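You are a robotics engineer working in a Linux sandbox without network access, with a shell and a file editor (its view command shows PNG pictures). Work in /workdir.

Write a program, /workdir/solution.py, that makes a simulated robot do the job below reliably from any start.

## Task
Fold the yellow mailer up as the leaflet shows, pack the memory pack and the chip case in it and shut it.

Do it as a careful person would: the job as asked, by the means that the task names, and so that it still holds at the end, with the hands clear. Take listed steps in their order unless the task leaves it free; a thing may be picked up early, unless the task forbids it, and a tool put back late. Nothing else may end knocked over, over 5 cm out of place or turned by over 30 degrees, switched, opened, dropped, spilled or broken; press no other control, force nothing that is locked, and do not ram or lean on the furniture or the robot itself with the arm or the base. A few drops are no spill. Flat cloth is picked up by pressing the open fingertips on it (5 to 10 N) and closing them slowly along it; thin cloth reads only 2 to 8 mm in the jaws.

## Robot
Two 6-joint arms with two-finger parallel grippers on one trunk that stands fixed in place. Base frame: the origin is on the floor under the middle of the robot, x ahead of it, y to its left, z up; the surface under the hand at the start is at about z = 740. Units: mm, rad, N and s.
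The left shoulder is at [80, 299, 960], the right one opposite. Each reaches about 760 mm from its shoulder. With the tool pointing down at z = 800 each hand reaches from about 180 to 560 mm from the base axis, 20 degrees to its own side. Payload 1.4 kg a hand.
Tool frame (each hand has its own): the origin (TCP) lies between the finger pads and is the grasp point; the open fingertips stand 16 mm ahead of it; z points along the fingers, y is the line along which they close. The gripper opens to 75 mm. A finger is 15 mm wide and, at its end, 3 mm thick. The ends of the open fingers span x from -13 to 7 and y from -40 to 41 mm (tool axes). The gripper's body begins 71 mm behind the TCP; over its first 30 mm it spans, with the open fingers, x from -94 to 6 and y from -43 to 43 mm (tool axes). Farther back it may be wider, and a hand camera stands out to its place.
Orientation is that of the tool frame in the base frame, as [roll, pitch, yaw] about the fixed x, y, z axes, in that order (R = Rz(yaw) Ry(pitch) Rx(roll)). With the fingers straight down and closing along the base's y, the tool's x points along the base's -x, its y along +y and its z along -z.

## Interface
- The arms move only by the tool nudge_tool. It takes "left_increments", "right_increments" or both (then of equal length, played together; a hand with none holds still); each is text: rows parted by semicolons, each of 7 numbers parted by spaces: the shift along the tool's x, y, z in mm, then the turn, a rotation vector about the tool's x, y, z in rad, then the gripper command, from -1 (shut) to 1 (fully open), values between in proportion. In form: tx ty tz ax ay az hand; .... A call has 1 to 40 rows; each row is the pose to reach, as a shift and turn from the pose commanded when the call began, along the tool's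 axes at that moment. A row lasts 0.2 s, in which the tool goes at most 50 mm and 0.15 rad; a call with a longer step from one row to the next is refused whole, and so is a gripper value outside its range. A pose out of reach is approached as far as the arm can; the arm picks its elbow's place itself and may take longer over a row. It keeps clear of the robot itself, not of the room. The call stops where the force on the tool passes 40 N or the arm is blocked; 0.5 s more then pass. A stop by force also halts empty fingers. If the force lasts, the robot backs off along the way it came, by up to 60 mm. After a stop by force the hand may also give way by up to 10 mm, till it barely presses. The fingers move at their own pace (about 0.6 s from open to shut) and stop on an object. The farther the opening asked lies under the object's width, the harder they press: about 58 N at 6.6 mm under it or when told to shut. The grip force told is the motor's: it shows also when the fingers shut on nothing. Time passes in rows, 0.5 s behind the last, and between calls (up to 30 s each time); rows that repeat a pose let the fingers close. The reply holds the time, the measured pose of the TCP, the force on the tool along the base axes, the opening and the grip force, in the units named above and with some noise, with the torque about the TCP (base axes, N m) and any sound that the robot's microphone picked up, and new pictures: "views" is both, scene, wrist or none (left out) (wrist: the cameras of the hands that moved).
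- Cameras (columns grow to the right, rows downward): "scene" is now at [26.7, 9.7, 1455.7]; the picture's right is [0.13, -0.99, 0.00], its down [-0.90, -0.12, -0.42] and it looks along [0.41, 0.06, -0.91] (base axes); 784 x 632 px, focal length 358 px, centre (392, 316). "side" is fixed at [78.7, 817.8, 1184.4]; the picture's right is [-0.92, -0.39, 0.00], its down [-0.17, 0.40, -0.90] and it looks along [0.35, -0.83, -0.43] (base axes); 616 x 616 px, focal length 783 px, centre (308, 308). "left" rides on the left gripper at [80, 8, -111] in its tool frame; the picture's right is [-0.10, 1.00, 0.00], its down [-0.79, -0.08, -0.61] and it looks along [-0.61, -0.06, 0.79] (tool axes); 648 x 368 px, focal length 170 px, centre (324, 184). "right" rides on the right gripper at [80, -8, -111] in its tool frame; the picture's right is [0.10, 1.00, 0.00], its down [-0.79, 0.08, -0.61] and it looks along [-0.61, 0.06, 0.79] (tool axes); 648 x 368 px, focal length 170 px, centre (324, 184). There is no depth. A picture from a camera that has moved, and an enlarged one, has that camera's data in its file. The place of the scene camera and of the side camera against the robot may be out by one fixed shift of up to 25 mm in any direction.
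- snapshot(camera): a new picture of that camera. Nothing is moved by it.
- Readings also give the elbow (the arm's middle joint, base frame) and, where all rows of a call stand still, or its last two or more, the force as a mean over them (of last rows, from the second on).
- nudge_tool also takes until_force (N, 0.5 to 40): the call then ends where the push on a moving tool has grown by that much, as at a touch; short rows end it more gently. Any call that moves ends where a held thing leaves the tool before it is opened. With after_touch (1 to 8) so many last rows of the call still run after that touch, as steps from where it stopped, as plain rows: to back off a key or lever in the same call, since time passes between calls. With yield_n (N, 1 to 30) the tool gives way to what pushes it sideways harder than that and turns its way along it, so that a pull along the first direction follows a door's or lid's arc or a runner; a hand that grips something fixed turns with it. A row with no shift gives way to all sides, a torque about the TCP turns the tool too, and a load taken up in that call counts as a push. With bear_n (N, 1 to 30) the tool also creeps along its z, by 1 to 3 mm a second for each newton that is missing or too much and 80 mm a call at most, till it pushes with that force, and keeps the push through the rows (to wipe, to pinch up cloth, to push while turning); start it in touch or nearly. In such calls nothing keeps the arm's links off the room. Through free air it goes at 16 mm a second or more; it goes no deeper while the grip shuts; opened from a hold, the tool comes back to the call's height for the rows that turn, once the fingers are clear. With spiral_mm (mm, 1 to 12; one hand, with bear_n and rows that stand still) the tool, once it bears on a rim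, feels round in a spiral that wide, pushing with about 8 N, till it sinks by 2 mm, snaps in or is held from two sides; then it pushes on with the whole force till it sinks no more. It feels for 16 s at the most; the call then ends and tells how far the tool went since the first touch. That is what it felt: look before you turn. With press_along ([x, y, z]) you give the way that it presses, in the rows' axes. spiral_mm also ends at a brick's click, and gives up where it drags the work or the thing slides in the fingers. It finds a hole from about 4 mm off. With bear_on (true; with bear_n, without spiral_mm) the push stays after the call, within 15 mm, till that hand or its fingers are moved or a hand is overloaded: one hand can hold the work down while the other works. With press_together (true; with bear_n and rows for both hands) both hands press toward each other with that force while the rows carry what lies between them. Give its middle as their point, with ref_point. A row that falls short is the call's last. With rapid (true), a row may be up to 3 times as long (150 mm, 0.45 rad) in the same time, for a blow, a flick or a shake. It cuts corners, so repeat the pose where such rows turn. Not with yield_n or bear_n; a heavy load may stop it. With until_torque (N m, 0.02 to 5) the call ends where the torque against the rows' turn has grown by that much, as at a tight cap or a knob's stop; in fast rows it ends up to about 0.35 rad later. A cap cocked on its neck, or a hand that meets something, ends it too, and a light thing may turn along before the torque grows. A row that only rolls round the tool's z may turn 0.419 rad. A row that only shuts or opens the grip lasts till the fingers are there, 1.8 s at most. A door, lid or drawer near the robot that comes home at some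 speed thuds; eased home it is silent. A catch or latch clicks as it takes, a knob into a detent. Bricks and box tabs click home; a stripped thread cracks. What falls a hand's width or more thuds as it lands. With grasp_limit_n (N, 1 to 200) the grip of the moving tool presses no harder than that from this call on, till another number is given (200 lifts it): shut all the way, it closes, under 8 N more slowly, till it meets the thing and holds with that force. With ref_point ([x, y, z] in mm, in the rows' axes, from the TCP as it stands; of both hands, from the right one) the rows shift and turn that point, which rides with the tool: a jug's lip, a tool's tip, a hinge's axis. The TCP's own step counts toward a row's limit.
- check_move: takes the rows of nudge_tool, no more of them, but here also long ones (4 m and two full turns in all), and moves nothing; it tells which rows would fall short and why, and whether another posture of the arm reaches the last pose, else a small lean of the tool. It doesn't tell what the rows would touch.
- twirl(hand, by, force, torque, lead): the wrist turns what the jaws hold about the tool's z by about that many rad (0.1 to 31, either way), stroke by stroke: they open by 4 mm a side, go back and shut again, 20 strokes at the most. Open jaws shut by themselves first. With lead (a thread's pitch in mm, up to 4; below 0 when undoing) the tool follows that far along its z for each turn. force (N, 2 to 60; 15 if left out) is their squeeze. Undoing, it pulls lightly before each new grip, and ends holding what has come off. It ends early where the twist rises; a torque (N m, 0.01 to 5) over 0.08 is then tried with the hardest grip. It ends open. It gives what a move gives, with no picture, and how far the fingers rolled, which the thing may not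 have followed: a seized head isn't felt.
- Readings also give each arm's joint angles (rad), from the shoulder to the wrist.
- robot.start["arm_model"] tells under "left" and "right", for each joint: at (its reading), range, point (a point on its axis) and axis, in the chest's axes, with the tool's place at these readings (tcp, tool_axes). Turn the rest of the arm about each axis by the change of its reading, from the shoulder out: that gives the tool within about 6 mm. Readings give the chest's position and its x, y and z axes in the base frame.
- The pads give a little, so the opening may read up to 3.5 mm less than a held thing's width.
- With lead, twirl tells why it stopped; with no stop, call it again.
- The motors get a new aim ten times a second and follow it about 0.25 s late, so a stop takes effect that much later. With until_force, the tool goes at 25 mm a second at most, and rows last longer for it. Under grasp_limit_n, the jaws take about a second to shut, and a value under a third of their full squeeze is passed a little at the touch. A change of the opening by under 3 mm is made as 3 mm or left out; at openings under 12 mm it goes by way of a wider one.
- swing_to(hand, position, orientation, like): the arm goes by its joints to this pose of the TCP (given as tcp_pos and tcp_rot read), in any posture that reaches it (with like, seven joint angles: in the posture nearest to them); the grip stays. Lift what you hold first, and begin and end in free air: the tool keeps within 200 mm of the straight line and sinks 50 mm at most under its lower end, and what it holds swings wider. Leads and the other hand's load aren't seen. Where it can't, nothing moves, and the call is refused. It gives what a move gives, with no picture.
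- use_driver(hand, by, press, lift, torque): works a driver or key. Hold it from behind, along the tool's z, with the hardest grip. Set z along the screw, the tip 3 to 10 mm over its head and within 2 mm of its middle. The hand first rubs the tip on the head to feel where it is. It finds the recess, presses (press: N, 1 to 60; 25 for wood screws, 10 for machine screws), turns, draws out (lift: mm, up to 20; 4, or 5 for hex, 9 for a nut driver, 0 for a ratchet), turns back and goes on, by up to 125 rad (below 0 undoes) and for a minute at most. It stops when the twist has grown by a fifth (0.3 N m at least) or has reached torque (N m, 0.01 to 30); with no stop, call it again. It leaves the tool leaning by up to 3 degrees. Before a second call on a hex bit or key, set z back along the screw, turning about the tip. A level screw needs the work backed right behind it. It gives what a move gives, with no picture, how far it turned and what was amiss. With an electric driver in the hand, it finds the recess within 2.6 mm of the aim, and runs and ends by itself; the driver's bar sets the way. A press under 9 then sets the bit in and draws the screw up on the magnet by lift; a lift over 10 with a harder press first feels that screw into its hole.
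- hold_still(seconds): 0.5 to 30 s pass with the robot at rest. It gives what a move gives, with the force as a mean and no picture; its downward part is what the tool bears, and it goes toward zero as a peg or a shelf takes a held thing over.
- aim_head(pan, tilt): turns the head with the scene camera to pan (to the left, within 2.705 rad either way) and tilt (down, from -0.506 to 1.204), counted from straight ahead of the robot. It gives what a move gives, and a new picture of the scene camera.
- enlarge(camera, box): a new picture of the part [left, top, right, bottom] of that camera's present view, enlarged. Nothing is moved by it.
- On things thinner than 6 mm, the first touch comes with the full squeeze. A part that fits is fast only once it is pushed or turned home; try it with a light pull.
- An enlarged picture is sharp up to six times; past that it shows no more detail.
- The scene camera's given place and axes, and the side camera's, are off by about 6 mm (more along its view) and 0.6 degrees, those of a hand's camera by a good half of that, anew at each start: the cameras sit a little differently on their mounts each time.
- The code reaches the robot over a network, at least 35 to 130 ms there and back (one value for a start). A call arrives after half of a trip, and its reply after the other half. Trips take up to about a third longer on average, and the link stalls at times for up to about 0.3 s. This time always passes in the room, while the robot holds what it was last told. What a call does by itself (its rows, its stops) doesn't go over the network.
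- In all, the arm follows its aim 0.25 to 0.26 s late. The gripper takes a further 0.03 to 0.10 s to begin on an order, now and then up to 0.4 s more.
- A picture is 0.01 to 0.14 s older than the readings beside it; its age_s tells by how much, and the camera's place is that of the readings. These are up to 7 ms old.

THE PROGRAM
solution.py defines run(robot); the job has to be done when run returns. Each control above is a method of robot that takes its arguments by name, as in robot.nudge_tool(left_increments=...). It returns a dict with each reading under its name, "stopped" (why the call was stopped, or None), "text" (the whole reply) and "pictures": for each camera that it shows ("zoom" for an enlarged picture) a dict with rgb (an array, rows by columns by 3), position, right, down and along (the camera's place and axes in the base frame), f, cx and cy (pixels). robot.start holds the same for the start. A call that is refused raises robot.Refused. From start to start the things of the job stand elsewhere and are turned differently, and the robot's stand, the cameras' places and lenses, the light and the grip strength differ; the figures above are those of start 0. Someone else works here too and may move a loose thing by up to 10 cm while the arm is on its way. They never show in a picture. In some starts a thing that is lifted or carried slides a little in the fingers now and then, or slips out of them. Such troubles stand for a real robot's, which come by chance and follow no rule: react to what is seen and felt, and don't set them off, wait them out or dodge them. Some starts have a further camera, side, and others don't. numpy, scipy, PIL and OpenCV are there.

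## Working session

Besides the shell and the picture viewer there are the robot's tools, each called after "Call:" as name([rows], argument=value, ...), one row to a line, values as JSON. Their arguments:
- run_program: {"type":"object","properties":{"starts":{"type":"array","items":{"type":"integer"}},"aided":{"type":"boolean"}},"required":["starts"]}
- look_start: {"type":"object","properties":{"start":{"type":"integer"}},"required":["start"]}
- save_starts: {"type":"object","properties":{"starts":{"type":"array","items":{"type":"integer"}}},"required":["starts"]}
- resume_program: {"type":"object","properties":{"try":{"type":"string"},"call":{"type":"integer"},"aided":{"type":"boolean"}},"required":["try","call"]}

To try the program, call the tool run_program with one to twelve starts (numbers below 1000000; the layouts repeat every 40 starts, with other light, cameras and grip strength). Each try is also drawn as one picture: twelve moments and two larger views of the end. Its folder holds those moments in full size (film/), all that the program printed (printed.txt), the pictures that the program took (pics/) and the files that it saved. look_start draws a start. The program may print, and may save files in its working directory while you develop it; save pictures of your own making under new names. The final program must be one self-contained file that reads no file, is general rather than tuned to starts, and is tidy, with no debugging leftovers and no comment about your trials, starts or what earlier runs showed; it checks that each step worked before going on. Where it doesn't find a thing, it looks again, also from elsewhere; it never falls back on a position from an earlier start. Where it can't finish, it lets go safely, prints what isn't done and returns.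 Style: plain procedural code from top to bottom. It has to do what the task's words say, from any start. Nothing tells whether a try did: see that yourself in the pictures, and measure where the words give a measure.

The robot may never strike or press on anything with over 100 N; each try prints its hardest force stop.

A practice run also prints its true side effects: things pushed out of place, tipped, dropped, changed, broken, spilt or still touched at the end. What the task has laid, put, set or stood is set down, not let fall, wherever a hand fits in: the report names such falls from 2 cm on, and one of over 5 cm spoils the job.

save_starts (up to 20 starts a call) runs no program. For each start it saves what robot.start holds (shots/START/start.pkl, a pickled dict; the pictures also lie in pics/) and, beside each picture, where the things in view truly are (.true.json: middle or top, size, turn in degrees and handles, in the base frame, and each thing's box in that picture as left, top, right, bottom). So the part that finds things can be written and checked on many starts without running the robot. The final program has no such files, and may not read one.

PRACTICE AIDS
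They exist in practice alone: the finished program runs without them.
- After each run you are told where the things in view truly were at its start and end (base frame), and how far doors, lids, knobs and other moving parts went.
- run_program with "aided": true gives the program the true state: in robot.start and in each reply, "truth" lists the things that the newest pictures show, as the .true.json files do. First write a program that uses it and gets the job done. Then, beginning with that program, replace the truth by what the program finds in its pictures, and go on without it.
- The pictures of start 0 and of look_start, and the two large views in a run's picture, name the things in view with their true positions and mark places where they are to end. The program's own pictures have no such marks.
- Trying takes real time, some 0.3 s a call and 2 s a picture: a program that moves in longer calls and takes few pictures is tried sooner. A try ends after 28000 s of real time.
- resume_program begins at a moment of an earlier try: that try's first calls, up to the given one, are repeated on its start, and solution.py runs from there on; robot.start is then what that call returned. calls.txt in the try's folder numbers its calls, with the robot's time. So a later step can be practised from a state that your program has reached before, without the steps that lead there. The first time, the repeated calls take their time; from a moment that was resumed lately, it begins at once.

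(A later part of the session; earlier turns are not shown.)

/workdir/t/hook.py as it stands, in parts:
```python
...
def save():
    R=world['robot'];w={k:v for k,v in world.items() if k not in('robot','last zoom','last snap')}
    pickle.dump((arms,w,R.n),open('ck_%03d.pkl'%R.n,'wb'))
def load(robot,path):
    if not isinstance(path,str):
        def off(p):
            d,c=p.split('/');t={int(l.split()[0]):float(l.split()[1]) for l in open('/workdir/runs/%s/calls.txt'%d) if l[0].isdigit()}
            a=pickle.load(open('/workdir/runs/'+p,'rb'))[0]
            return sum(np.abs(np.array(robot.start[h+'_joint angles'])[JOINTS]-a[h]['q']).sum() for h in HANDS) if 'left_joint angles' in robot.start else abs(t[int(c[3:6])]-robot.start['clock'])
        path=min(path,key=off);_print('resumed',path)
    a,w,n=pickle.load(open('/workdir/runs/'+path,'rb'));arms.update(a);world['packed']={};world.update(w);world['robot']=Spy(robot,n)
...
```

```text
truly, at the start (base frame, mm): yellow mailer middle [319.0, 119.0, 741.0], turned 2.0 degrees; memory pack middle [313.0, 421.0, 748.0], turned -164.0 degrees; yellow mailer inside top [319.0, 123.0, 743.0], turned 2.0 degrees; chip case middle [383.0, -228.0, 748.0], turned 6.0 degrees; yellow mailer lid middle [315.0, 280.0, 741.0], turned to -0.0 degrees (shut 90.0, open 0.0); yellow mailer left lid wing middle [214.0, 277.0, 741.0], turned to 0.0 degrees (shut 90.0, open 0.0); yellow mailer tuck flap middle [313.0, 356.0, 741.0], turned to -0.0 degrees (shut 90.0, open 0.0); yellow mailer back wall middle [317.0, 201.0, 741.0], turned to -0.0 degrees (shut 90.0, open 0.0); yellow mailer left back ear middle [207.0, 196.0, 741.0], turned to 0.0 degrees (shut 90.0, open 0.0); yellow mailer right lid wing middle [416.0, 283.0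, 741.0], turned to 0.0 degrees (shut 90.0, open 0.0); yellow mailer right back ear middle [427.0, 202.0, 741.0], turned to 0.0 degrees (shut 90.0, open 0.0); yellow mailer left outer wall middle [199.0, 116.0, 741.0], turned to -0.0 degrees (shut 90.0, open 0.0); yellow mailer left wall top middle [166.0, 115.0, 741.0], turned to -0.0 degrees (shut 90.0, open 0.0); yellow mailer left inner wall middle [134.0, 114.0, 741.0], turned to -0.0 degrees (shut 90.0, open 0.0); yellow mailer right outer wall middle [440.0, 123.0, 741.0], turned to -0.0 degrees (shut 90.0, open 0.0); yellow mailer front wall middle [322.0, 39.0, 741.0], turned to 0.0 degrees (shut 90.0, open 0.0)
truly, at the end (base frame, mm): yellow mailer middle [382.0, 4.0, 741.0], turned -91.0 degrees; memory pack middle [389.0, 7.0, 751.0], turned 89.0 degrees; yellow mailer inside top [386.0, 4.0, 743.0], turned -91.0 degrees; chip case middle [390.0, 3.0, 767.0], turned -1.0 degrees; yellow mailer right wall top middle [380.0, -84.0, 800.0], turned to 94.3 degrees (shut 90.0, open 0.0); yellow mailer right front ear middle [350.0, -83.0, 770.0], turned to 89.4 degrees (shut 90.0, open 0.0); yellow mailer left wall top middle [384.0, 92.0, 800.0], turned to 93.4 degrees (shut 90.0, open 0.0); yellow mailer left front ear middle [355.0, 92.0, 770.0], turned to 89.4 degrees (shut 90.0, open 0.0); yellow mailer right outer wall middle [380.0, -87.0, 771.0], turned to 89.6 degrees (shut 90.0, open 0.0); yellow mailer left outer wall middle [384.0, 95.0, 771.0], turned to 89.5 degrees (shut 90.0, open 0.0); yellow mailer right inner wall middle [380.0, -80.0, 771.0], turned to 85.0 degrees (shut 90.0, open 0.0); yellow mailer right lid wing middle [381.0, -76.0, 777.0], turned to 89.0 degrees (shut 90.0, open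 0.0); yellow mailer left inner wall middle [384.0, 88.0, 771.0], turned to 85.9 degrees (shut 90.0, open 0.0); yellow mailer left lid wing middle [385.0, 84.0, 777.0], turned to 89.0 degrees (shut 90.0, open 0.0); yellow mailer right back ear middle [408.0, -84.0, 769.0], turned to 89.5 degrees (shut 90.0, open 0.0); yellow mailer left back ear middle [412.0, 91.0, 769.0], turned to 89.5 degrees (shut 90.0, open 0.0)
truly, parts that move: yellow mailer lid turns from 90 (shut) to 0 (open) degrees: -0 at the start, -5.2 to 91.4 on the way, 91.4 at the end; yellow mailer left lid wing turns from 90 (shut) to 0 (open) degrees: 0 at the start, 0 to 153.5 on the way, 89 at the end; yellow mailer tuck flap turns from 90 (shut) to 0 (open) degrees: -0 at the start, -0.3 to 126.1 on the way, 88.1 at the end; yellow mailer back wall turns from 90 (shut) to 0 (open) degrees: -0 at the start, -0 to 151.5 on the way, 91.2 at the end; yellow mailer left back ear turns from 90 (shut) to 0 (open) degrees: 0 at the start, -38.9 to 160.3 on the way, 89.5 at the end; yellow mailer right lid wing turns from 90 (shut) to 0 (open) degrees: 0 at the start, 0 to 152.4 on the way, 89 at the end; yellow mailer right back ear turns from 90 (shut) to 0 (open) degrees: 0 at the start, -38.9 to 157.1 on the way, 89.5 at the end; yellow mailer left outer wall turns from 90 (shut) to 0 (open) degrees: -0 at the start, -0.1 to 90.5 on the way, 89.5 at the end
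While trying to put the chip case aside: the arms were stopped (stopped in row 1 (right hand): the force on the tool passed its limit at 40 N (the readings are from after the stop); the commanded pose is now the measured one).
The mailer is folded, packed and shut.
calls 554 clock 1074.0 clicks 2

start 66: the program ran to its end; ended at 1078 s after 553 calls; force stops 0; side effects: none; picture: runs/112_start66/film.png
truly, at the start (base frame, mm): yellow mailer middle [327.0, 150.0, 741.0], turned -109.0 degrees; memory pack middle [334.0, 447.0, 748.0], turned 77.0 degrees; yellow mailer inside top [331.0, 149.0, 743.0], turned -109.0 degrees; chip case middle [373.0, -185.0, 748.0], turned -8.0 degrees; yellow mailer right inner wall middle [266.0, -25.0, 741.0], turned to -0.0 degrees (shut 90.0, open 0.0); yellow mailer right wall top middle [277.0, 5.0, 741.0], turned to -0.0 degrees (shut 90.0, open 0.0); yellow mailer right outer wall middle [288.0, 36.0, 741.0], turned to -0.0 degrees (shut 90.0, open 0.0); yellow mailer left inner wall middle [389.0, 325.0, 741.0], turned to -0.0 degrees (shut 90.0, open 0.0); yellow mailer left front ear middle [289.0, 280.0, 741.0], turned to -0.0 degrees (shut 90.0, open 0.0); yellow mailer left wall top middle [378.0, 295.0, 741.0], turned to -0.0 degrees (shut 90.0, open 0.0); yellow mailer left outer wall middle [367.0, 264.0, 741.0], turned to -0.0 degrees (shut 90.0, open 0.0); yellow mailer right back ear middle [366.0, 20.0, 741.0], turned to 0.0 degrees (shut 90.0, open 0.0); yellow mailer right front ear middle [216.0, 73.0, 741.0], turned to -0.0 degrees (shut 90.0, open 0.0); yellow mailer left back ear middle [439.0, 228.0, 741.0], turned to 0.0 degrees (shut 90.0, open 0.0); yellow mailer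 right lid wing middle [446.0, 2.0, 741.0], turned to 0.0 degrees (shut 90.0, open 0.0); yellow mailer front wall middle [251.0, 177.0, 741.0], turned to 0.0 degrees (shut 90.0, open 0.0)
truly, at the end (base frame, mm): yellow mailer middle [387.0, -1.0, 741.0], turned -93.0 degrees; memory pack middle [398.0, 3.0, 751.0], turned -93.0 degrees; yellow mailer inside top [391.0, -1.0, 743.0], turned -93.0 degrees; chip case middle [393.0, 0.0, 767.0], turned -2.0 degrees; yellow mailer right wall top middle [383.0, -88.0, 800.0], turned to 92.9 degrees (shut 90.0, open 0.0); yellow mailer left wall top middle [391.0, 87.0, 800.0], turned to 94.1 degrees (shut 90.0, open 0.0); yellow mailer left front ear middle [362.0, 88.0, 770.0], turned to 89.4 degrees (shut 90.0, open 0.0); yellow mailer right front ear middle [353.0, -87.0, 770.0], turned to 89.4 degrees (shut 90.0, open 0.0); yellow mailer right outer wall middle [382.0, -92.0, 771.0], turned to 89.5 degrees (shut 90.0, open 0.0); yellow mailer left outer wall middle [391.0, 90.0, 771.0], turned to 89.6 degrees (shut 90.0, open 0.0); yellow mailer left inner wall middle [391.0, 83.0, 771.0], turned to 85.2 degrees (shut 90.0, open 0.0); yellow mailer right inner wall middle [383.0, -84.0, 771.0], turned to 86.4 degrees (shut 90.0, open 0.0); yellow mailer left lid wing middle [392.0, 79.0, 777.0], turned to 89.0 degrees (shut 90.0, open 0.0); yellow mailer right lid wing middle [384.0, -80.0, 777.0], turned to 89.7 degrees (shut 90.0, open 0.0); yellow mailer right back ear middle [411.0, -89.0, 769.0], turned to 89.5 degrees (shut 90.0, open 0.0); yellow mailer left back ear middle [419.0, 86.0, 769.0], turned to 89.5 degrees (shut 90.0, open 0.0)
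truly, parts that move: yellow mailer right inner wall turns from 90 (shut) to 0 (open) degrees: -0 at the start, -0.1 to 109.2 on the way, 86.4 at the end; yellow mailer right wall top turns from 90 (shut) to 0 (open) degrees: -0 at the start, -0.5 to 93.5 on the way, 92.9 at the end; yellow mailer right outer wall turns from 90 (shut) to 0 (open) degrees: -0 at the start, -0.2 to 90.4 on the way, 89.5 at the end; yellow mailer left inner wall turns from 90 (shut) to 0 (open) degrees: -0 at the start, -0 to 110 on the way, 85.2 at the end; yellow mailer left front ear turns from 90 (shut) to 0 (open) degrees: -0 at the start, -21.8 to 160.9 on the way, 89.4 at the end; yellow mailer left wall top turns from 90 (shut) to 0 (open) degrees: -0 at the start, -0.4 to 95 on the way, 94.1 at the end; yellow mailer left outer wall turns from 90 (shut) to 0 (open) degrees: -0 at the start, -0.1 to 90.5 on the way, 89.6 at the end; yellow mailer right back ear turns from 90 (shut) to 0 (open) degrees: 0 at the start, -35.8 to 158.8 on the way, 89.5 at the end
The mailer is folded, packed and shut.
calls 553 clock 1077.4 clicks 2

start 65: the program ran to its end; ended at 255 s after 179 calls; force stops 0; side effects: none; picture: runs/112_start65/film.png
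truly, at the start (base frame, mm): yellow mailer middle [339.0, -38.0, 741.0], turned -89.0 degrees; memory pack middle [383.0, 314.0, 748.0], turned 81.0 degrees; yellow mailer inside top [343.0, -38.0, 743.0], turned -89.0 degrees; chip case middle [333.0, -324.0, 748.0], turned 4.0 degrees; yellow mailer left wall top middle [335.0, 116.0, 741.0], turned to -0.0 degrees (shut 90.0, open 0.0); yellow mailer left outer wall middle [336.0, 83.0, 741.0], turned to -0.0 degrees (shut 90.0, open 0.0); yellow mailer left inner wall middle [334.0, 148.0, 741.0], turned to -0.0 degrees (shut 90.0, open 0.0); yellow mailer left front ear middle [257.0, 70.0, 741.0], turned to -0.0 degrees (shut 90.0, open 0.0); yellow mailer left back ear middle [416.0, 74.0, 741.0], turned to 0.0 degrees (shut 90.0, open 0.0); yellow mailer right front ear middle [262.0, -150.0, 741.0], turned to -0.0 degrees (shut 90.0, open 0.0); yellow mailer right outer wall middle [342.0, -158.0, 741.0], turned to -0.0 degrees (shut 90.0, open 0.0); yellow mailer right wall top middle [343.0, -191.0, 741.0], turned to -0.0 degrees (shut 90.0, open 0.0); yellow mailer front wall middle [258.0, -40.0, 741.0], turned to 0.0 degrees (shut 90.0, open 0.0); yellow mailer right inner wall middle [344.0, -223.0, 741.0], turned to -0.0 degrees (shut 90.0, open 0.0); yellow mailer back wall middle [420.0, -36.0, 741.0], turned to -0.0 degrees (shut 90.0, open 0.0); yellow mailer left lid wing middle [497.0, 67.0, 741.0], turned to 0.0 degrees (shut 90.0, open 0.0)
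truly, at the end (base frame, mm): yellow mailer middle [377.0, 5.0, 742.0], turned -52.0 degrees; memory pack middle [412.0, 371.0, 748.0], turned 1.0 degrees; yellow mailer inside top [380.0, 7.0, 743.0], turned -52.0 degrees; chip case middle [333.0, -324.0, 748.0], turned 4.0 degrees; yellow mailer left inner wall middle [261.0, 150.0, 742.0], turned to -0.0 degrees (shut 90.0, open 0.0); yellow mailer left wall top middle [281.0, 125.0, 742.0], turned to -0.0 degrees (shut 90.0, open 0.0); yellow mailer left back ear middle [371.0, 140.0, 742.0], turned to 0.3 degrees (shut 90.0, open 0.0); yellow mailer left lid wing middle [440.0, 184.0, 742.0], turned to 0.2 degrees (shut 90.0, open 0.0); yellow mailer right front ear middle [382.0, -131.0, 742.0], turned to 0.3 degrees (shut 90.0, open 0.0); yellow mailer left outer wall middle [302.0, 99.0, 742.0], turned to 0.0 degrees (shut 90.0, open 0.0); yellow mailer front wall middle [313.0, -45.0, 742.0], turned to 0.2 degrees (shut 90.0, open 0.0); yellow mailer left front ear middle [246.0, 41.0, 742.0], turned to 0.2 degrees (shut 90.0, open 0.0); yellow mailer right inner wall middle [492.0, -141.0, 741.0], turned to 0.2 degrees (shut 90.0, open 0.0); yellow mailer right wall top middle [472.0, -116.0, 742.0], turned to -0.2 degrees (shut 90.0, open 0.0); yellow mailer right outer wall middle [451.0, -90.0, 742.0], turned to -0.0 degrees (shut 90.0, open 0.0); yellow mailer lid middle [502.0, 104.0, 742.0], turned to 0.1 degrees (shut 90.0, open 0.0)
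truly, parts that move: yellow mailer left wall top turns from 90 (shut) to 0 (open) degrees: -0 at the start, -0 to -0 on the way, -0 at the end; yellow mailer left outer wall turns from 90 (shut) to 0 (open) degrees: -0 at the start, -0 to -0 on the way, 0 at the end; yellow mailer left inner wall turns from 90 (shut) to 0 (open) degrees: -0 at the start, -0 to -0 on the way, -0 at the end; yellow mailer left front ear turns from 90 (shut) to 0 (open) degrees: -0 at the start, -0 to 0.2 on the way, 0.2 at the end; yellow mailer left back ear turns from 90 (shut) to 0 (open) degrees: 0 at the start, 0 to 0.3 on the way, 0.3 at the end; yellow mailer right front ear turns from 90 (shut) to 0 (open) degrees: -0 at the start, -0 to 0.3 on the way, 0.3 at the end; yellow mailer right outer wall turns from 90 (shut) to 0 (open) degrees: -0 at the start, -0 to -0 on the way, -0 at the end; yellow mailer right wall top turns from 90 (shut) to 0 (open) degrees: -0 at the start, -0.2 to -0 on the way, -0.2 at the end
While trying to slide the mailer to the middle: the mailer lies out of reach.
While trying to slide the mailer to the middle: the mailer lies out of reach.
While trying to slide the mailer to the middle: the mailer lies out of reach.
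While trying to slide the mailer to the middle: the mailer lies out of reach.
While trying to slide the mailer to the middle: the mailer lies out of reach.
While trying to slide the mailer to the middle: the mailer lies out of reach.
While trying to slide the mailer to the middle: the mailer lies out of reach.
While trying to slide the mailer to the middle: the mailer lies out of reach.
While trying to slide the mailer to the middle: the mailer lies out of reach.
While trying to slide the mailer to the middle: the mailer lies out of reach.
While trying to slide the mailer to the middle: the mailer lies out of reach.
While trying to slide the mailer to the middle: the mailer lies out of reach.
While trying to slide the mailer to the middle: the mailer lies out of reach.
While trying to slide the mailer to the middle: the mailer lies out of reach.
While trying to slide the mailer to the middle: the mailer lies out of reach.
While trying to slide the mailer to the middle: the mailer lies out of reach.
Not done: could not slide the mailer to the middle, nor what comes after it: 9 tries did not do it.
calls 179 clock 255.2 clicks 0

start 51: the program ran to its end; ended at 1032 s after 516 calls; force stops 0; side effects: none; picture: runs/112_start51/film.png
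truly, at the start (base frame, mm): yellow mailer middle [406.0, 35.0, 741.0], turned -41.0 degrees; memory pack middle [431.0, 364.0, 748.0], turned 36.0 degrees; yellow mailer inside top [409.0, 38.0, 743.0], turned -41.0 degrees; chip case middle [380.0, -243.0, 748.0], turned -17.0 degrees; yellow mailer front wall middle [354.0, -27.0, 741.0], turned to 0.0 degrees (shut 90.0, open 0.0); yellow mailer right front ear middle [437.0, -98.0, 741.0], turned to -0.0 degrees (shut 90.0, open 0.0); yellow mailer left front ear middle [271.0, 46.0, 741.0], turned to -0.0 degrees (shut 90.0, open 0.0); yellow mailer right outer wall middle [497.0, -44.0, 741.0], turned to -0.0 degrees (shut 90.0, open 0.0); yellow mailer left outer wall middle [315.0, 113.0, 741.0], turned to -0.0 degrees (shut 90.0, open 0.0); yellow mailer right wall top middle [522.0, -66.0, 741.0], turned to -0.0 degrees (shut 90.0, open 0.0); yellow mailer left wall top middle [290.0, 135.0, 741.0], turned to -0.0 degrees (shut 90.0, open 0.0); yellow mailer back wall middle [459.0, 96.0, 741.0], turned to -0.0 degrees (shut 90.0, open 0.0); yellow mailer right inner wall middle [547.0, -87.0, 741.0], turned to -0.0 degrees (shut 90.0, open 0.0); yellow mailer right back ear middle [541.0, 23.0, 741.0], turned to 0.0 degrees (shut 90.0, open 0.0); yellow mailer left inner wall middle [266.0, 156.0, 741.0], turned to -0.0 degrees (shut 90.0, open 0.0); yellow mailer left back ear middle [375.0, 167.0, 741.0], turned to 0.0 degrees (shut 90.0, open 0.0)
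truly, at the end (base frame, mm): yellow mailer middle [386.0, 5.0, 741.0], turned -89.0 degrees; memory pack middle [398.0, 5.0, 751.0], turned -89.0 degrees; yellow mailer inside top [390.0, 5.0, 743.0], turned -89.0 degrees; chip case middle [395.0, 6.0, 767.0], turned 1.0 degrees; yellow mailer left wall top middle [385.0, 92.0, 800.0], turned to 91.7 degrees (shut 90.0, open 0.0); yellow mailer right wall top middle [387.0, -83.0, 800.0], turned to 94.1 degrees (shut 90.0, open 0.0); yellow mailer left front ear middle [356.0, 92.0, 770.0], turned to 89.4 degrees (shut 90.0, open 0.0); yellow mailer right front ear middle [358.0, -83.0, 770.0], turned to 89.4 degrees (shut 90.0, open 0.0); yellow mailer left outer wall middle [385.0, 96.0, 771.0], turned to 89.5 degrees (shut 90.0, open 0.0); yellow mailer right outer wall middle [387.0, -86.0, 771.0], turned to 89.6 degrees (shut 90.0, open 0.0); yellow mailer left inner wall middle [385.0, 89.0, 772.0], turned to 87.6 degrees (shut 90.0, open 0.0); yellow mailer left lid wing middle [386.0, 85.0, 777.0], turned to 89.0 degrees (shut 90.0, open 0.0); yellow mailer right inner wall middle [387.0, -79.0, 771.0], turned to 85.2 degrees (shut 90.0, open 0.0); yellow mailer right lid wing middle [388.0, -75.0, 777.0], turned to 89.0 degrees (shut 90.0, open 0.0); yellow mailer left back ear middle [413.0, 93.0, 769.0], turned to 89.5 degrees (shut 90.0, open 0.0); yellow mailer right back ear middle [416.0, -82.0, 769.0], turned to 89.5 degrees (shut 90.0, open 0.0)
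truly, parts that move: yellow mailer front wall turns from 90 (shut) to 0 (open) degrees: 0 at the start, -4.7 to 146.4 on the way, 89.2 at the end; yellow mailer right front ear turns from 90 (shut) to 0 (open) degrees: -0 at the start, -21.8 to 153.2 on the way, 89.4 at the end; yellow mailer left front ear turns from 90 (shut) to 0 (open) degrees: -0 at the start, -21.8 to 160.4 on the way, 89.4 at the end; yellow mailer right outer wall turns from 90 (shut) to 0 (open) degrees: -0 at the start, -0.1 to 90.4 on the way, 89.6 at the end; yellow mailer left outer wall turns from 90 (shut) to 0 (open) degrees: -0 at the start, -0.1 to 90.5 on the way, 89.5 at the end; yellow mailer right wall top turns from 90 (shut) to 0 (open) degrees: -0 at the start, -0 to 94.7 on the way, 94.1 at the end; yellow mailer left wall top turns from 90 (shut) to 0 (open) degrees: -0 at the start, -0 to 92.5 on the way, 91.7 at the end; yellow mailer back wall turns from 90 (shut) to 0 (open) degrees: -0 at the start, -0 to 150.6 on the way, 91.2 at the end
The mailer is folded, packed and shut.
calls 516 clock 1032.2 clicks 2

start 40: the program ran to its end; ended at 1073 s after 532 calls; force stops 1, the hardest at 40 N; side effects: none; picture: runs/112_start40/film.png
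truly, at the start (base frame, mm): yellow mailer middle [307.0, 136.0, 741.0], turned -78.0 degrees; memory pack middle [353.0, 393.0, 748.0], turned -169.0 degrees; yellow mailer inside top [311.0, 137.0, 743.0], turned -78.0 degrees; chip case middle [372.0, -271.0, 748.0], turned -11.0 degrees; yellow mailer right front ear middle [252.0, 12.0, 741.0], turned to -0.0 degrees (shut 90.0, open 0.0); yellow mailer right wall top middle [339.0, -14.0, 741.0], turned to -0.0 degrees (shut 90.0, open 0.0); yellow mailer right outer wall middle [332.0, 18.0, 741.0], turned to -0.0 degrees (shut 90.0, open 0.0); yellow mailer right inner wall middle [345.0, -45.0, 741.0], turned to -0.0 degrees (shut 90.0, open 0.0); yellow mailer left outer wall middle [283.0, 254.0, 741.0], turned to -0.0 degrees (shut 90.0, open 0.0); yellow mailer left wall top middle [276.0, 286.0, 741.0], turned to -0.0 degrees (shut 90.0, open 0.0); yellow mailer left inner wall middle [269.0, 317.0, 741.0], turned to -0.0 degrees (shut 90.0, open 0.0); yellow mailer left back ear middle [363.0, 260.0, 741.0], turned to 0.0 degrees (shut 90.0, open 0.0); yellow mailer left front ear middle [207.0, 227.0, 741.0], turned to -0.0 degrees (shut 90.0, open 0.0); yellow mailer front wall middle [228.0, 120.0, 741.0], turned to 0.0 degrees (shut 90.0, open 0.0); yellow mailer right back ear middle [408.0, 45.0, 741.0], turned to 0.0 degrees (shut 90.0, open 0.0); yellow mailer back wall middle [387.0, 153.0, 741.0], turned to -0.0 degrees (shut 90.0, open 0.0)
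truly, at the end (base frame, mm): yellow mailer middle [387.0, 2.0, 741.0], turned -92.0 degrees; memory pack middle [396.0, 3.0, 751.0], turned 88.0 degrees; yellow mailer inside top [391.0, 2.0, 743.0], turned -92.0 degrees; chip case middle [394.0, 3.0, 767.0], turned -2.0 degrees; yellow mailer left wall top middle [389.0, 90.0, 800.0], turned to 93.7 degrees (shut 90.0, open 0.0); yellow mailer right wall top middle [385.0, -85.0, 800.0], turned to 92.5 degrees (shut 90.0, open 0.0); yellow mailer left front ear middle [360.0, 91.0, 770.0], turned to 89.4 degrees (shut 90.0, open 0.0); yellow mailer right front ear middle [355.0, -84.0, 770.0], turned to 89.4 degrees (shut 90.0, open 0.0); yellow mailer left outer wall middle [390.0, 93.0, 771.0], turned to 89.5 degrees (shut 90.0, open 0.0); yellow mailer right outer wall middle [385.0, -89.0, 771.0], turned to 89.5 degrees (shut 90.0, open 0.0); yellow mailer left inner wall middle [389.0, 86.0, 771.0], turned to 85.6 degrees (shut 90.0, open 0.0); yellow mailer left lid wing middle [390.0, 82.0, 777.0], turned to 89.0 degrees (shut 90.0, open 0.0); yellow mailer right inner wall middle [385.0, -81.0, 772.0], turned to 86.8 degrees (shut 90.0, open 0.0); yellow mailer right lid wing middle [386.0, -76.0, 777.0], turned to 91.6 degrees (shut 90.0, open 0.0); yellow mailer left back ear middle [418.0, 89.0, 769.0], turned to 89.5 degrees (shut 90.0, open 0.0); yellow mailer right back ear middle [413.0, -86.0, 769.0], turned to 89.5 degrees (shut 90.0, open 0.0)
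truly, parts that move: yellow mailer right front ear turns from 90 (shut) to 0 (open) degrees: -0 at the start, -22.5 to 156.9 on the way, 89.4 at the end; yellow mailer right wall top turns from 90 (shut) to 0 (open) degrees: -0 at the start, -0.1 to 93.3 on the way, 92.5 at the end; yellow mailer right outer wall turns from 90 (shut) to 0 (open) degrees: -0 at the start, -0.1 to 90.4 on the way, 89.5 at the end; yellow mailer right inner wall turns from 90 (shut) to 0 (open) degrees: -0 at the start, -0 to 110.2 on the way, 86.8 at the end; yellow mailer left outer wall turns from 90 (shut) to 0 (open) degrees: -0 at the start, -0.1 to 90.5 on the way, 89.5 at the end; yellow mailer left wall top turns from 90 (shut) to 0 (open) degrees: -0 at the start, -0 to 94.8 on the way, 93.7 at the end; yellow mailer left inner wall turns from 90 (shut) to 0 (open) degrees: -0 at the start, -0 to 108.4 on the way, 85.6 at the end; yellow mailer left back ear turns from 90 (shut) to 0 (open) degrees: 0 at the start, -32 to 161.3 on the way, 89.5 at the end
While trying to slide the mailer to the middle: the arms were stopped (stopped in row 21 (left hand): the force on the tool passed its limit at 40 N (the readings are from after the stop); the commanded pose is now the measured one).
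The mailer is folded, packed and shut.
calls 532 clock 1072.9 clicks 2

start 41: the program ran to its end; ended at 1059 s after 515 calls; force stops 0; side effects: none; picture: runs/112_start41/film.png
truly, at the start (base frame, mm): yellow mailer middle [452.0, -25.0, 741.0], turned -105.0 degrees; memory pack middle [460.0, 287.0, 748.0], turned -105.0 degrees; yellow mailer inside top [455.0, -26.0, 743.0], turned -105.0 degrees; chip case middle [494.0, -321.0, 748.0], turned -20.0 degrees; yellow mailer right front ear middle [346.0, -111.0, 741.0], turned to -0.0 degrees (shut 90.0, open 0.0); yellow mailer right outer wall middle [421.0, -142.0, 741.0], turned to -0.0 degrees (shut 90.0, open 0.0); yellow mailer right wall top middle [412.0, -173.0, 741.0], turned to -0.0 degrees (shut 90.0, open 0.0); yellow mailer right inner wall middle [404.0, -204.0, 741.0], turned to -0.0 degrees (shut 90.0, open 0.0); yellow mailer front wall middle [374.0, -5.0, 741.0], turned to 0.0 degrees (shut 90.0, open 0.0); yellow mailer right back ear middle [500.0, -152.0, 741.0], turned to 0.0 degrees (shut 90.0, open 0.0); yellow mailer back wall middle [530.0, -46.0, 741.0], turned to -0.0 degrees (shut 90.0, open 0.0); yellow mailer left front ear middle [403.0, 101.0, 741.0], turned to -0.0 degrees (shut 90.0, open 0.0); yellow mailer left outer wall middle [483.0, 91.0, 741.0], turned to -0.0 degrees (shut 90.0, open 0.0); yellow mailer right lid wing middle [581.0, -164.0, 741.0], turned to 0.0 degrees (shut 90.0, open 0.0); yellow mailer left wall top middle [491.0, 123.0, 741.0], turned to -0.0 degrees (shut 90.0, open 0.0); yellow mailer lid middle [607.0, -66.0, 741.0], turned to -0.0 degrees (shut 90.0, open 0.0)
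truly, at the end (base frame, mm): yellow mailer middle [384.0, -1.0, 741.0], turned -91.0 degrees; memory pack middle [393.0, -5.0, 751.0], turned 89.0 degrees; yellow mailer inside top [388.0, -1.0, 743.0], turned -91.0 degrees; chip case middle [393.0, -2.0, 767.0], turned 0.0 degrees; yellow mailer right wall top middle [382.0, -89.0, 800.0], turned to 92.2 degrees (shut 90.0, open 0.0); yellow mailer right front ear middle [353.0, -89.0, 770.0], turned to 89.4 degrees (shut 90.0, open 0.0); yellow mailer left wall top middle [385.0, 86.0, 800.0], turned to 93.7 degrees (shut 90.0, open 0.0); yellow mailer left front ear middle [356.0, 87.0, 770.0], turned to 89.4 degrees (shut 90.0, open 0.0); yellow mailer right outer wall middle [382.0, -92.0, 771.0], turned to 89.5 degrees (shut 90.0, open 0.0); yellow mailer left outer wall middle [385.0, 90.0, 771.0], turned to 89.5 degrees (shut 90.0, open 0.0); yellow mailer right inner wall middle [382.0, -85.0, 772.0], turned to 87.1 degrees (shut 90.0, open 0.0); yellow mailer right lid wing middle [383.0, -81.0, 777.0], turned to 89.3 degrees (shut 90.0, open 0.0); yellow mailer left inner wall middle [385.0, 82.0, 771.0], turned to 85.6 degrees (shut 90.0, open 0.0); yellow mailer left lid wing middle [386.0, 78.0, 777.0], turned to 89.0 degrees (shut 90.0, open 0.0); yellow mailer right back ear middle [410.0, -90.0, 769.0], turned to 89.5 degrees (shut 90.0, open 0.0); yellow mailer left back ear middle [414.0, 86.0, 769.0], turned to 89.5 degrees (shut 90.0, open 0.0)
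truly, parts that move: yellow mailer right front ear turns from 90 (shut) to 0 (open) degrees: -0 at the start, -22.3 to 155.9 on the way, 89.4 at the end; yellow mailer right outer wall turns from 90 (shut) to 0 (open) degrees: -0 at the start, -0.1 to 90.4 on the way, 89.5 at the end; yellow mailer right wall top turns from 90 (shut) to 0 (open) degrees: -0 at the start, -0.3 to 93.1 on the way, 92.2 at the end; yellow mailer right inner wall turns from 90 (shut) to 0 (open) degrees: -0 at the start, -0 to 111.5 on the way, 87.1 at the end; yellow mailer front wall turns from 90 (shut) to 0 (open) degrees: 0 at the start, -4.2 to 146.6 on the way, 89.2 at the end; yellow mailer right back ear turns from 90 (shut) to 0 (open) degrees: 0 at the start, -36.4 to 158 on the way, 89.5 at the end; yellow mailer back wall turns from 90 (shut) to 0 (open) degrees: -0 at the start, -0 to 150.8 on the way, 91.2 at the end; yellow mailer left front ear turns from 90 (shut) to 0 (open) degrees: -0 at the start, -22.3 to 158 on the way, 89.4 at the end
The mailer is folded, packed and shut.
calls 515 clock 1058.8 clicks 2

start 42: the program ran to its end; ended at 986 s after 489 calls; force stops 1, the hardest at 40 N; side effects: none; picture: runs/112_start42/film.png
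truly, at the start (base frame, mm): yellow mailer middle [308.0, 11.0, 741.0], turned -97.0 degrees; memory pack middle [394.0, 338.0, 748.0], turned 74.0 degrees; yellow mailer inside top [312.0, 11.0, 743.0], turned -97.0 degrees; chip case middle [395.0, -326.0, 748.0], turned 34.0 degrees; yellow mailer right wall top middle [290.0, -141.0, 741.0], turned to -0.0 degrees (shut 90.0, open 0.0); yellow mailer left outer wall middle [322.0, 131.0, 741.0], turned to -0.0 degrees (shut 90.0, open 0.0); yellow mailer right inner wall middle [286.0, -173.0, 741.0], turned to -0.0 degrees (shut 90.0, open 0.0); yellow mailer right outer wall middle [294.0, -108.0, 741.0], turned to -0.0 degrees (shut 90.0, open 0.0); yellow mailer left wall top middle [326.0, 164.0, 741.0], turned to -0.0 degrees (shut 90.0, open 0.0); yellow mailer left front ear middle [242.0, 130.0, 741.0], turned to -0.0 degrees (shut 90.0, open 0.0); yellow mailer left inner wall middle [330.0, 195.0, 741.0], turned to -0.0 degrees (shut 90.0, open 0.0); yellow mailer right back ear middle [374.0, -107.0, 741.0], turned to 0.0 degrees (shut 90.0, open 0.0); yellow mailer left back ear middle [400.0, 111.0, 741.0], turned to 0.0 degrees (shut 90.0, open 0.0); yellow mailer right front ear middle [216.0, -88.0, 741.0], turned to -0.0 degrees (shut 90.0, open 0.0); yellow mailer front wall middle [228.0, 21.0, 741.0], turned to 0.0 degrees (shut 90.0, open 0.0); yellow mailer back wall middle [389.0, 2.0, 741.0], turned to -0.0 degrees (shut 90.0, open 0.0)
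truly, at the end (base frame, mm): yellow mailer middle [386.0, -3.0, 741.0], turned -91.0 degrees; memory pack middle [396.0, -5.0, 751.0], turned -89.0 degrees; yellow mailer inside top [390.0, -3.0, 743.0], turned -91.0 degrees; chip case middle [390.0, -1.0, 767.0], turned -1.0 degrees; yellow mailer right wall top middle [385.0, -91.0, 800.0], turned to 92.6 degrees (shut 90.0, open 0.0); yellow mailer right front ear middle [355.0, -90.0, 770.0], turned to 89.4 degrees (shut 90.0, open 0.0); yellow mailer left wall top middle [386.0, 85.0, 800.0], turned to 93.7 degrees (shut 90.0, open 0.0); yellow mailer left front ear middle [357.0, 85.0, 770.0], turned to 89.4 degrees (shut 90.0, open 0.0); yellow mailer right outer wall middle [385.0, -94.0, 771.0], turned to 89.5 degrees (shut 90.0, open 0.0); yellow mailer left outer wall middle [386.0, 88.0, 771.0], turned to 89.5 degrees (shut 90.0, open 0.0); yellow mailer right inner wall middle [385.0, -87.0, 772.0], turned to 86.7 degrees (shut 90.0, open 0.0); yellow mailer right lid wing middle [386.0, -83.0, 777.0], turned to 89.0 degrees (shut 90.0, open 0.0); yellow mailer left inner wall middle [386.0, 81.0, 771.0], turned to 85.5 degrees (shut 90.0, open 0.0); yellow mailer left lid wing middle [388.0, 77.0, 777.0], turned to 89.0 degrees (shut 90.0, open 0.0); yellow mailer right back ear middle [413.0, -91.0, 769.0], turned to 89.5 degrees (shut 90.0, open 0.0); yellow mailer left back ear middle [415.0, 84.0, 769.0], turned to 89.5 degrees (shut 90.0, open 0.0)
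truly, parts that move: yellow mailer right wall top turns from 90 (shut) to 0 (open) degrees: -0 at the start, -0.2 to 93.5 on the way, 92.6 at the end; yellow mailer left outer wall turns from 90 (shut) to 0 (open) degrees: -0 at the start, -0.3 to 90.5 on the way, 89.5 at the end; yellow mailer right inner wall turns from 90 (shut) to 0 (open) degrees: -0 at the start, -0 to 108.6 on the way, 86.7 at the end; yellow mailer right outer wall turns from 90 (shut) to 0 (open) degrees: -0 at the start, -0.1 to 90.4 on the way, 89.5 at the end; yellow mailer left wall top turns from 90 (shut) to 0 (open) degrees: -0 at the start, -0.4 to 94.9 on the way, 93.7 at the end; yellow mailer left front ear turns from 90 (shut) to 0 (open) degrees: -0 at the start, -22.8 to 160.8 on the way, 89.4 at the end; yellow mailer left inner wall turns from 90 (shut) to 0 (open) degrees: -0 at the start, -0 to 108.4 on the way, 85.5 at the end; yellow mailer right back ear turns from 90 (shut) to 0 (open) degrees: 0 at the start, -33.7 to 157 on the way, 89.5 at the end
While trying to roll the left side wall: the arms were stopped (stopped in row 7 (left hand): the force on the tool passed its limit at 40 N (the readings are from after the stop); the commanded pose is now the measured one).
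The mailer is folded, packed and shut.
calls 489 clock 985.7 clicks 2
```

```bash
cd /workdir; cut -c1-200 runs/112_start65/log.txt | head -24; echo; sed -n '/pack the memory/,$p' runs/112_start74/log.txt | sed -E 's/ (l|r)(fe|be|o|t|i)=[-0-9]+//g' | cut -c1-220
```

```text
blank [332.5 -13.7] -88 t2w [-6.7 22.5]
L23 33s [find the mailer and calibrate the arms] [333.  -13.4] -88.4 moved [-0.2  0.5] 0.0  
  item memory pack 300 c0.26 [382.7 310. ] 82 err [ 0.2 -2.1]
  item memory pack 300 c0.26 [382.7 310. ] 82 err [ 0.2 -2.1]
  item memory pack 60 c0.22 [381.5 311.8] 80 err [-1.  -0.3]
  hold memory pack 35.6 [-5.  -1.9  2.6] tilt 1
  hold memory pack 35.6 [-7.   0.3  2.6] tilt 1
L48 71s [put the memory pack aside] [340.6 -39.7] -88.4 moved [ 0.2 -0. ] 0.0  
  item memory pack 300 c0.26 [411.3 367. ] 1 err [ 0.1 -2.2]
  item chip case 300 c0.88 [ 334.7 -325. ] 4 err [-0.5  1.1]
L63 99s [slide the mailer to the middle] [356.1  -0.7] -52.4 moved [-38.5  16.6] 36.0 fr=37 ba=9 li=-2 lfe=13 lw=33 lo=29 rfe=8 ro=48  ERR -10,-19,-1.1 fr:0 lfe:0 lw:0 lo:0 ro:-0
While trying to slide the mailer to the middle: the mailer lies out of reach.
L70 113s [slide the mailer to the middle] [355.6  -0.7] -52.2 moved [-0.3 -0.4] 0.2 fr=37 ba=9 li=-2 lfe=13 lw=33 lo=29 rfe=8 ro=48  ERR -11,-19,-0.9 fr:0 lfe:0 lw:0 lo:0 ro:-0
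While trying to slide the mailer to the middle: the mailer lies out of reach.
L77 122s [slide the mailer to the middle] [356.6  -0.7] -52.2 moved [0.6 0.8] 0.0 fr=36 ba=9 li=-2 lfe=13 lw=33 lo=28 rfe=8 ro=48  ERR -10,-18,-0.9 fr:0 lfe:0 lw:0 lo:0 ro:-0
While trying to slide the mailer to the middle: the mailer lies out of reach.
L84 131s [slide the mailer to the middle] [356.6  -0.7] -52.2 moved [0. 0.] 0.0 fr=36 ba=9 li=-2 lfe=13 lw=33 lo=28 rfe=8 ro=48  ERR -10,-18,-0.9 fr:0 lfe:0 lw:0 lo:0 ro:-0
While trying to slide the mailer to the middle: the mailer lies out of reach.
L91 140s [slide the mailer to the middle] [356.6  -0.7] -52.2 moved [0. 0.] 0.0 fr=36 ba=9 li=-2 lfe=13 lw=33 lo=28 rfe=8 ro=48  ERR -10,-18,-0.9 fr:0 lfe:0 lw:0 lo:0 ro:-0
While trying to slide the mailer to the middle: the mailer lies out of reach.
L98 149s [slide the mailer to the middle] [356.6  -0.7] -52.2 moved [0. 0.] 0.0 fr=36 ba=9 li=-2 lfe=13 lw=33 lo=28 rfe=8 ro=48  ERR -10,-18,-0.9 fr:0 lfe:0 lw:0 lo:0 ro:-0
While trying to slide the mailer to the middle: the mailer lies out of reach.
L105 158s [slide the mailer to the middle] [356.6  -0.7] -52.2 moved [0. 0.] 0.0 fr=36 ba=9 li=-2 lfe=13 lw=33 lo=28 rfe=8 ro=48  ERR -10,-18,-0.9 fr:0 lfe:0 lw:0 lo:0 ro:-0
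While trying to slide the mailer to the middle: the mailer lies out of reach.

L369 806s [pack the memory pack] [383.    0.8] -88.9 moved [-0.  -1.7] 0.5 fr=88 ba=89 tu=-2 lw=-2 
  packed memory pack 45 c0.27 [3.  8.3] 91 err [-0.8  0.7]
  item chip case 300 c0.92 [ 430. -334.] 36 err [-1.4  1.2]
  item chip case 60 c0.36 [ 431.6 -334.7] 38 err [0.2 0.5]
  hold chip case 47.5 [-4.5  2.3  9.4] tilt 0
  hold chip case 46.9 [ 1.8 -1.8 17. ] tilt 22
   call 397 ['set_down', 'settle'] ['stopped in row 2 (right hand): the arm was blocked (hand on something outside); the commanded pose is now the measured one']
While trying to pack the chip case: the arms were stopped (stopped in row 2 (right hand): the arm was blocked (hand on something outside); the commanded pose is now the measured one).
L405 857s [pack the chip case] [462.5 150. ] -89.6 moved [-147.7   82.4] -0.7 fr=7 ba=75 lw=41 rw=74  ERR -1,56,0.1 fr:89 ba:90 li:-0 lbe:89 lw:-1
  item chip case 45 c-0.02
  item chip case 300 c0.11
  item chip case 300 c0.60 [385.7  17.4] 27 err [0.3 0.2]
  item chip case 60 c0.36 [383.9  17.8] 27 err [-1.5  0.6]
  hold chip case 47.2 [-6.8 -0.8  9.8] tilt 0
  hold chip case 47.2 [-9.6 -4.7  8.7] tilt 1
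While trying to pack the chip case: the right hand cannot reach [456. 150. 771.].
L435 904s [pack the chip case] [440.8 186. ] -66.4 moved [-36.2 -21.5] 23.2 fr=88 ba=59 lw=41 rw=24  ERR 2,1,0.0 ba:90 li:-1 lw:-1 rt:88
  packed chip case 45 c0.78 [37.4  3.5] 3 err [ 0.4 -0.5]
L466 976s [fold the right wing] [381.5   2.5] -88.7 moved [-2.5  1.5] 1.3 fr=88 ba=59 lw=41 rw=86  ERR lw:-1 rt:87 ri:92
While trying to fold the left wing: the wing was missed.
L490 1029s [fold the left wing] [382.2  -0.8] -89.8 moved [0.8 2.2] 0.2 fr=89 ba=58 lw=24 rw=86  ERR lw:-1 rt:87 ri:92
While trying to fold the left wing: the wing was missed.
L514 1081s [fold the left wing] [381.   -0.2] -90.1 moved [0.3 1. ] -0.1 fr=88 ba=58 lw=23 rw=86  ERR lw:-1 rt:87 ri:92
While trying to fold the left wing: the wing was missed.
L534 1128s [fold the left wing] [382.2   0.5] -90.2 moved [-0.5  2.2] -0.2 fr=88 ba=63 lw=23 rw=86  ERR lw:-1 rt:87 ri:92
Not done: could not fold the left wing, nor what comes after it: 3 tries did not do it.
calls 538 clock 1136.5 clicks 2
```

View /workdir/runs/112_start65/film.png

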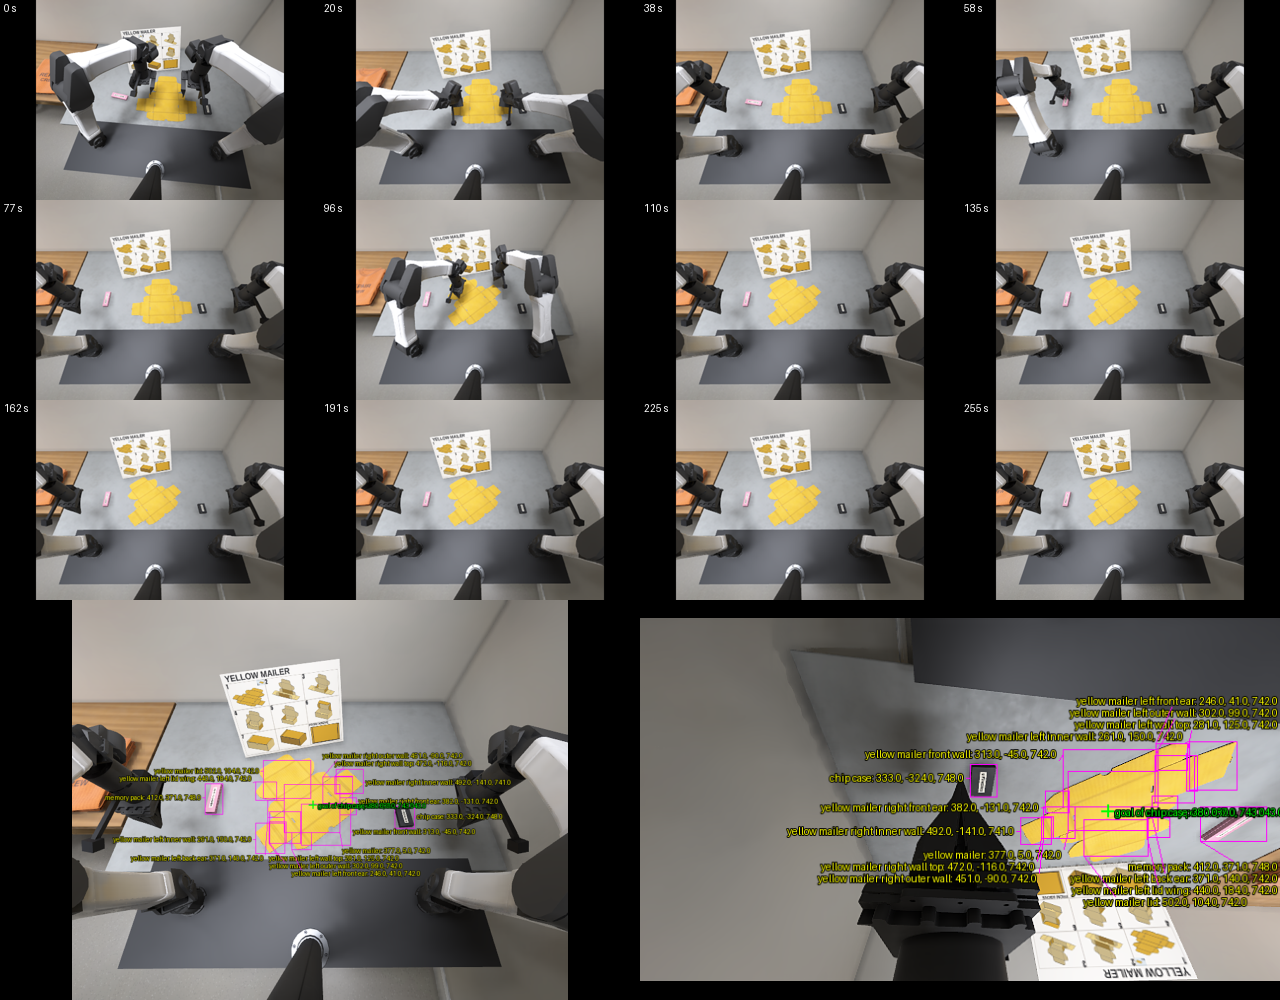

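```bash
cd /workdir; sed -n '380,408p' runs/112_start74/calls.txt | cut -c1-170; cat > t/rec.py <<'E'
# rec.py RUN call... : montage of recorded pictures
import sys,pickle,cv2,numpy as np
from PIL import Image,ImageDraw
import glob
a=sys.argv[2:];ims=[]
for x in a:
    r,c=(x.split(':') if ':' in x else (sys.argv[1],x))
    d=pickle.load(open(glob.glob('/workdir/runs/*%s*/rec_%03d.pkl'%(r,int(c)))[0],'rb'));ims.append(Image.fromarray(cv2.imdecode(d['png'],1)))
c=min(3,len(ims));w=1500//c;h=max(w*i.size[1]//i.size[0] for i in ims);W=Image.new('RGB',(w*c,h*((len(ims)+c-1)//c)))
for k,im in enumerate(ims): im=im.resize((w,w*im.size[1]//im.size[0]),Image.LANCZOS);ImageDraw.Draw(im).text((4,4),a[k],fill='red');W.paste(im,(w*(k%c),h*(k//c)))
W.save('/tmp/m.png')
E
ls runs/112_start74/rec_3[6-9]* runs/112_start74/rec_4[0-3]* | sed 's/.*rec_//' | tr '\n' ' '
```

```text
380 822.4 s nudge_tool
381 823.5 s nudge_tool
382 824.9 s nudge_tool
383 827.5 s nudge_tool
384 828.8 s nudge_tool
385 828.9 s snapshot
386 830.2 s nudge_tool
387 833.0 s nudge_tool
388 835.5 s nudge_tool
389 835.6 s snapshot
390 836.7 s nudge_tool
391 837.7 s nudge_tool
392 838.8 s nudge_tool
393 839.8 s nudge_tool
394 841.6 s nudge_tool
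395 842.8 s nudge_tool
396 843.9 s nudge_tool
397 845.1 s nudge_tool
398 846.2 s nudge_tool
399 847.2 s nudge_tool
400 848.8 s nudge_tool
401 850.1 s nudge_tool
402 853.7 s nudge_tool
403 857.2 s nudge_tool
404 857.3 s enlarge
405 861.9 s enlarge
406 865.4 s enlarge
407 866.5 s swing_to
408 867.4 s swing_to
369.pkl 370.pkl 373.pkl 376.pkl 385.pkl 389.pkl 405.pkl 406.pkl 409.pkl 410.pkl 413.pkl 419.pkl 423.pkl 435.pkl 436.pkl 
```

```bash
cd /workdir; python3 t/rec.py 112_start74 385 389 405 406 435 436; grep -h "hold " runs/1{01,03,12}_start*/log.txt | awk '{t=$NF; if (t>3) print}' | head -20; grep -h "hold " runs/1{01,03,12}_start*/log.txt | wc -l
```

```text
  hold chip case 47.0 [-6.5  2.6 13.5] tilt 8
  hold memory pack 35.4 [ 0.5 -2.3  4.1] tilt 16
  hold memory pack 35.4 [-8.8 -2.9  5.2] tilt 15
  hold memory pack 35.5 [-3.4 -1.6  4.2] tilt 16
  hold memory pack 35.4 [-4.3 -1.9  4.2] tilt 16
  hold memory pack 35.3 [-1.7 -3.2  4. ] tilt 17
  hold memory pack 35.3 [-0.2 -2.6  2.2] tilt 17
  hold memory pack 35.5 [-1.8 -2.   2.7] tilt 16
  hold memory pack 35.4 [-5.4 -2.3  3.8] tilt 16
  hold memory pack 35.4 [-0.4 -2.1  2.7] tilt 15
  hold memory pack 35.4 [-1.7 -1.6  3.5] tilt 16
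  hold memory pack 35.3 [-2.5 -1.9  3.1] tilt 15
  hold memory pack 35.3 [ 0.2 -1.2  4.9] tilt 16
  hold chip case 47.2 [-7.8 -1.  10.9] tilt 4
  hold memory pack 35.2 [-0.1 -2.5  3.9] tilt 16
  hold memory pack 35.4 [-1.9 -2.8  3.2] tilt 16
  hold memory pack 35.5 [-2.6 -2.9  3. ] tilt 16
  hold memory pack 35.3 [-2.9 -2.1  3.5] tilt 16
  hold memory pack 35.2 [-1.2 -1.1  3.4] tilt 16
  hold memory pack 35.4 [-1.8 -2.3  4.1] tilt 17
166
```

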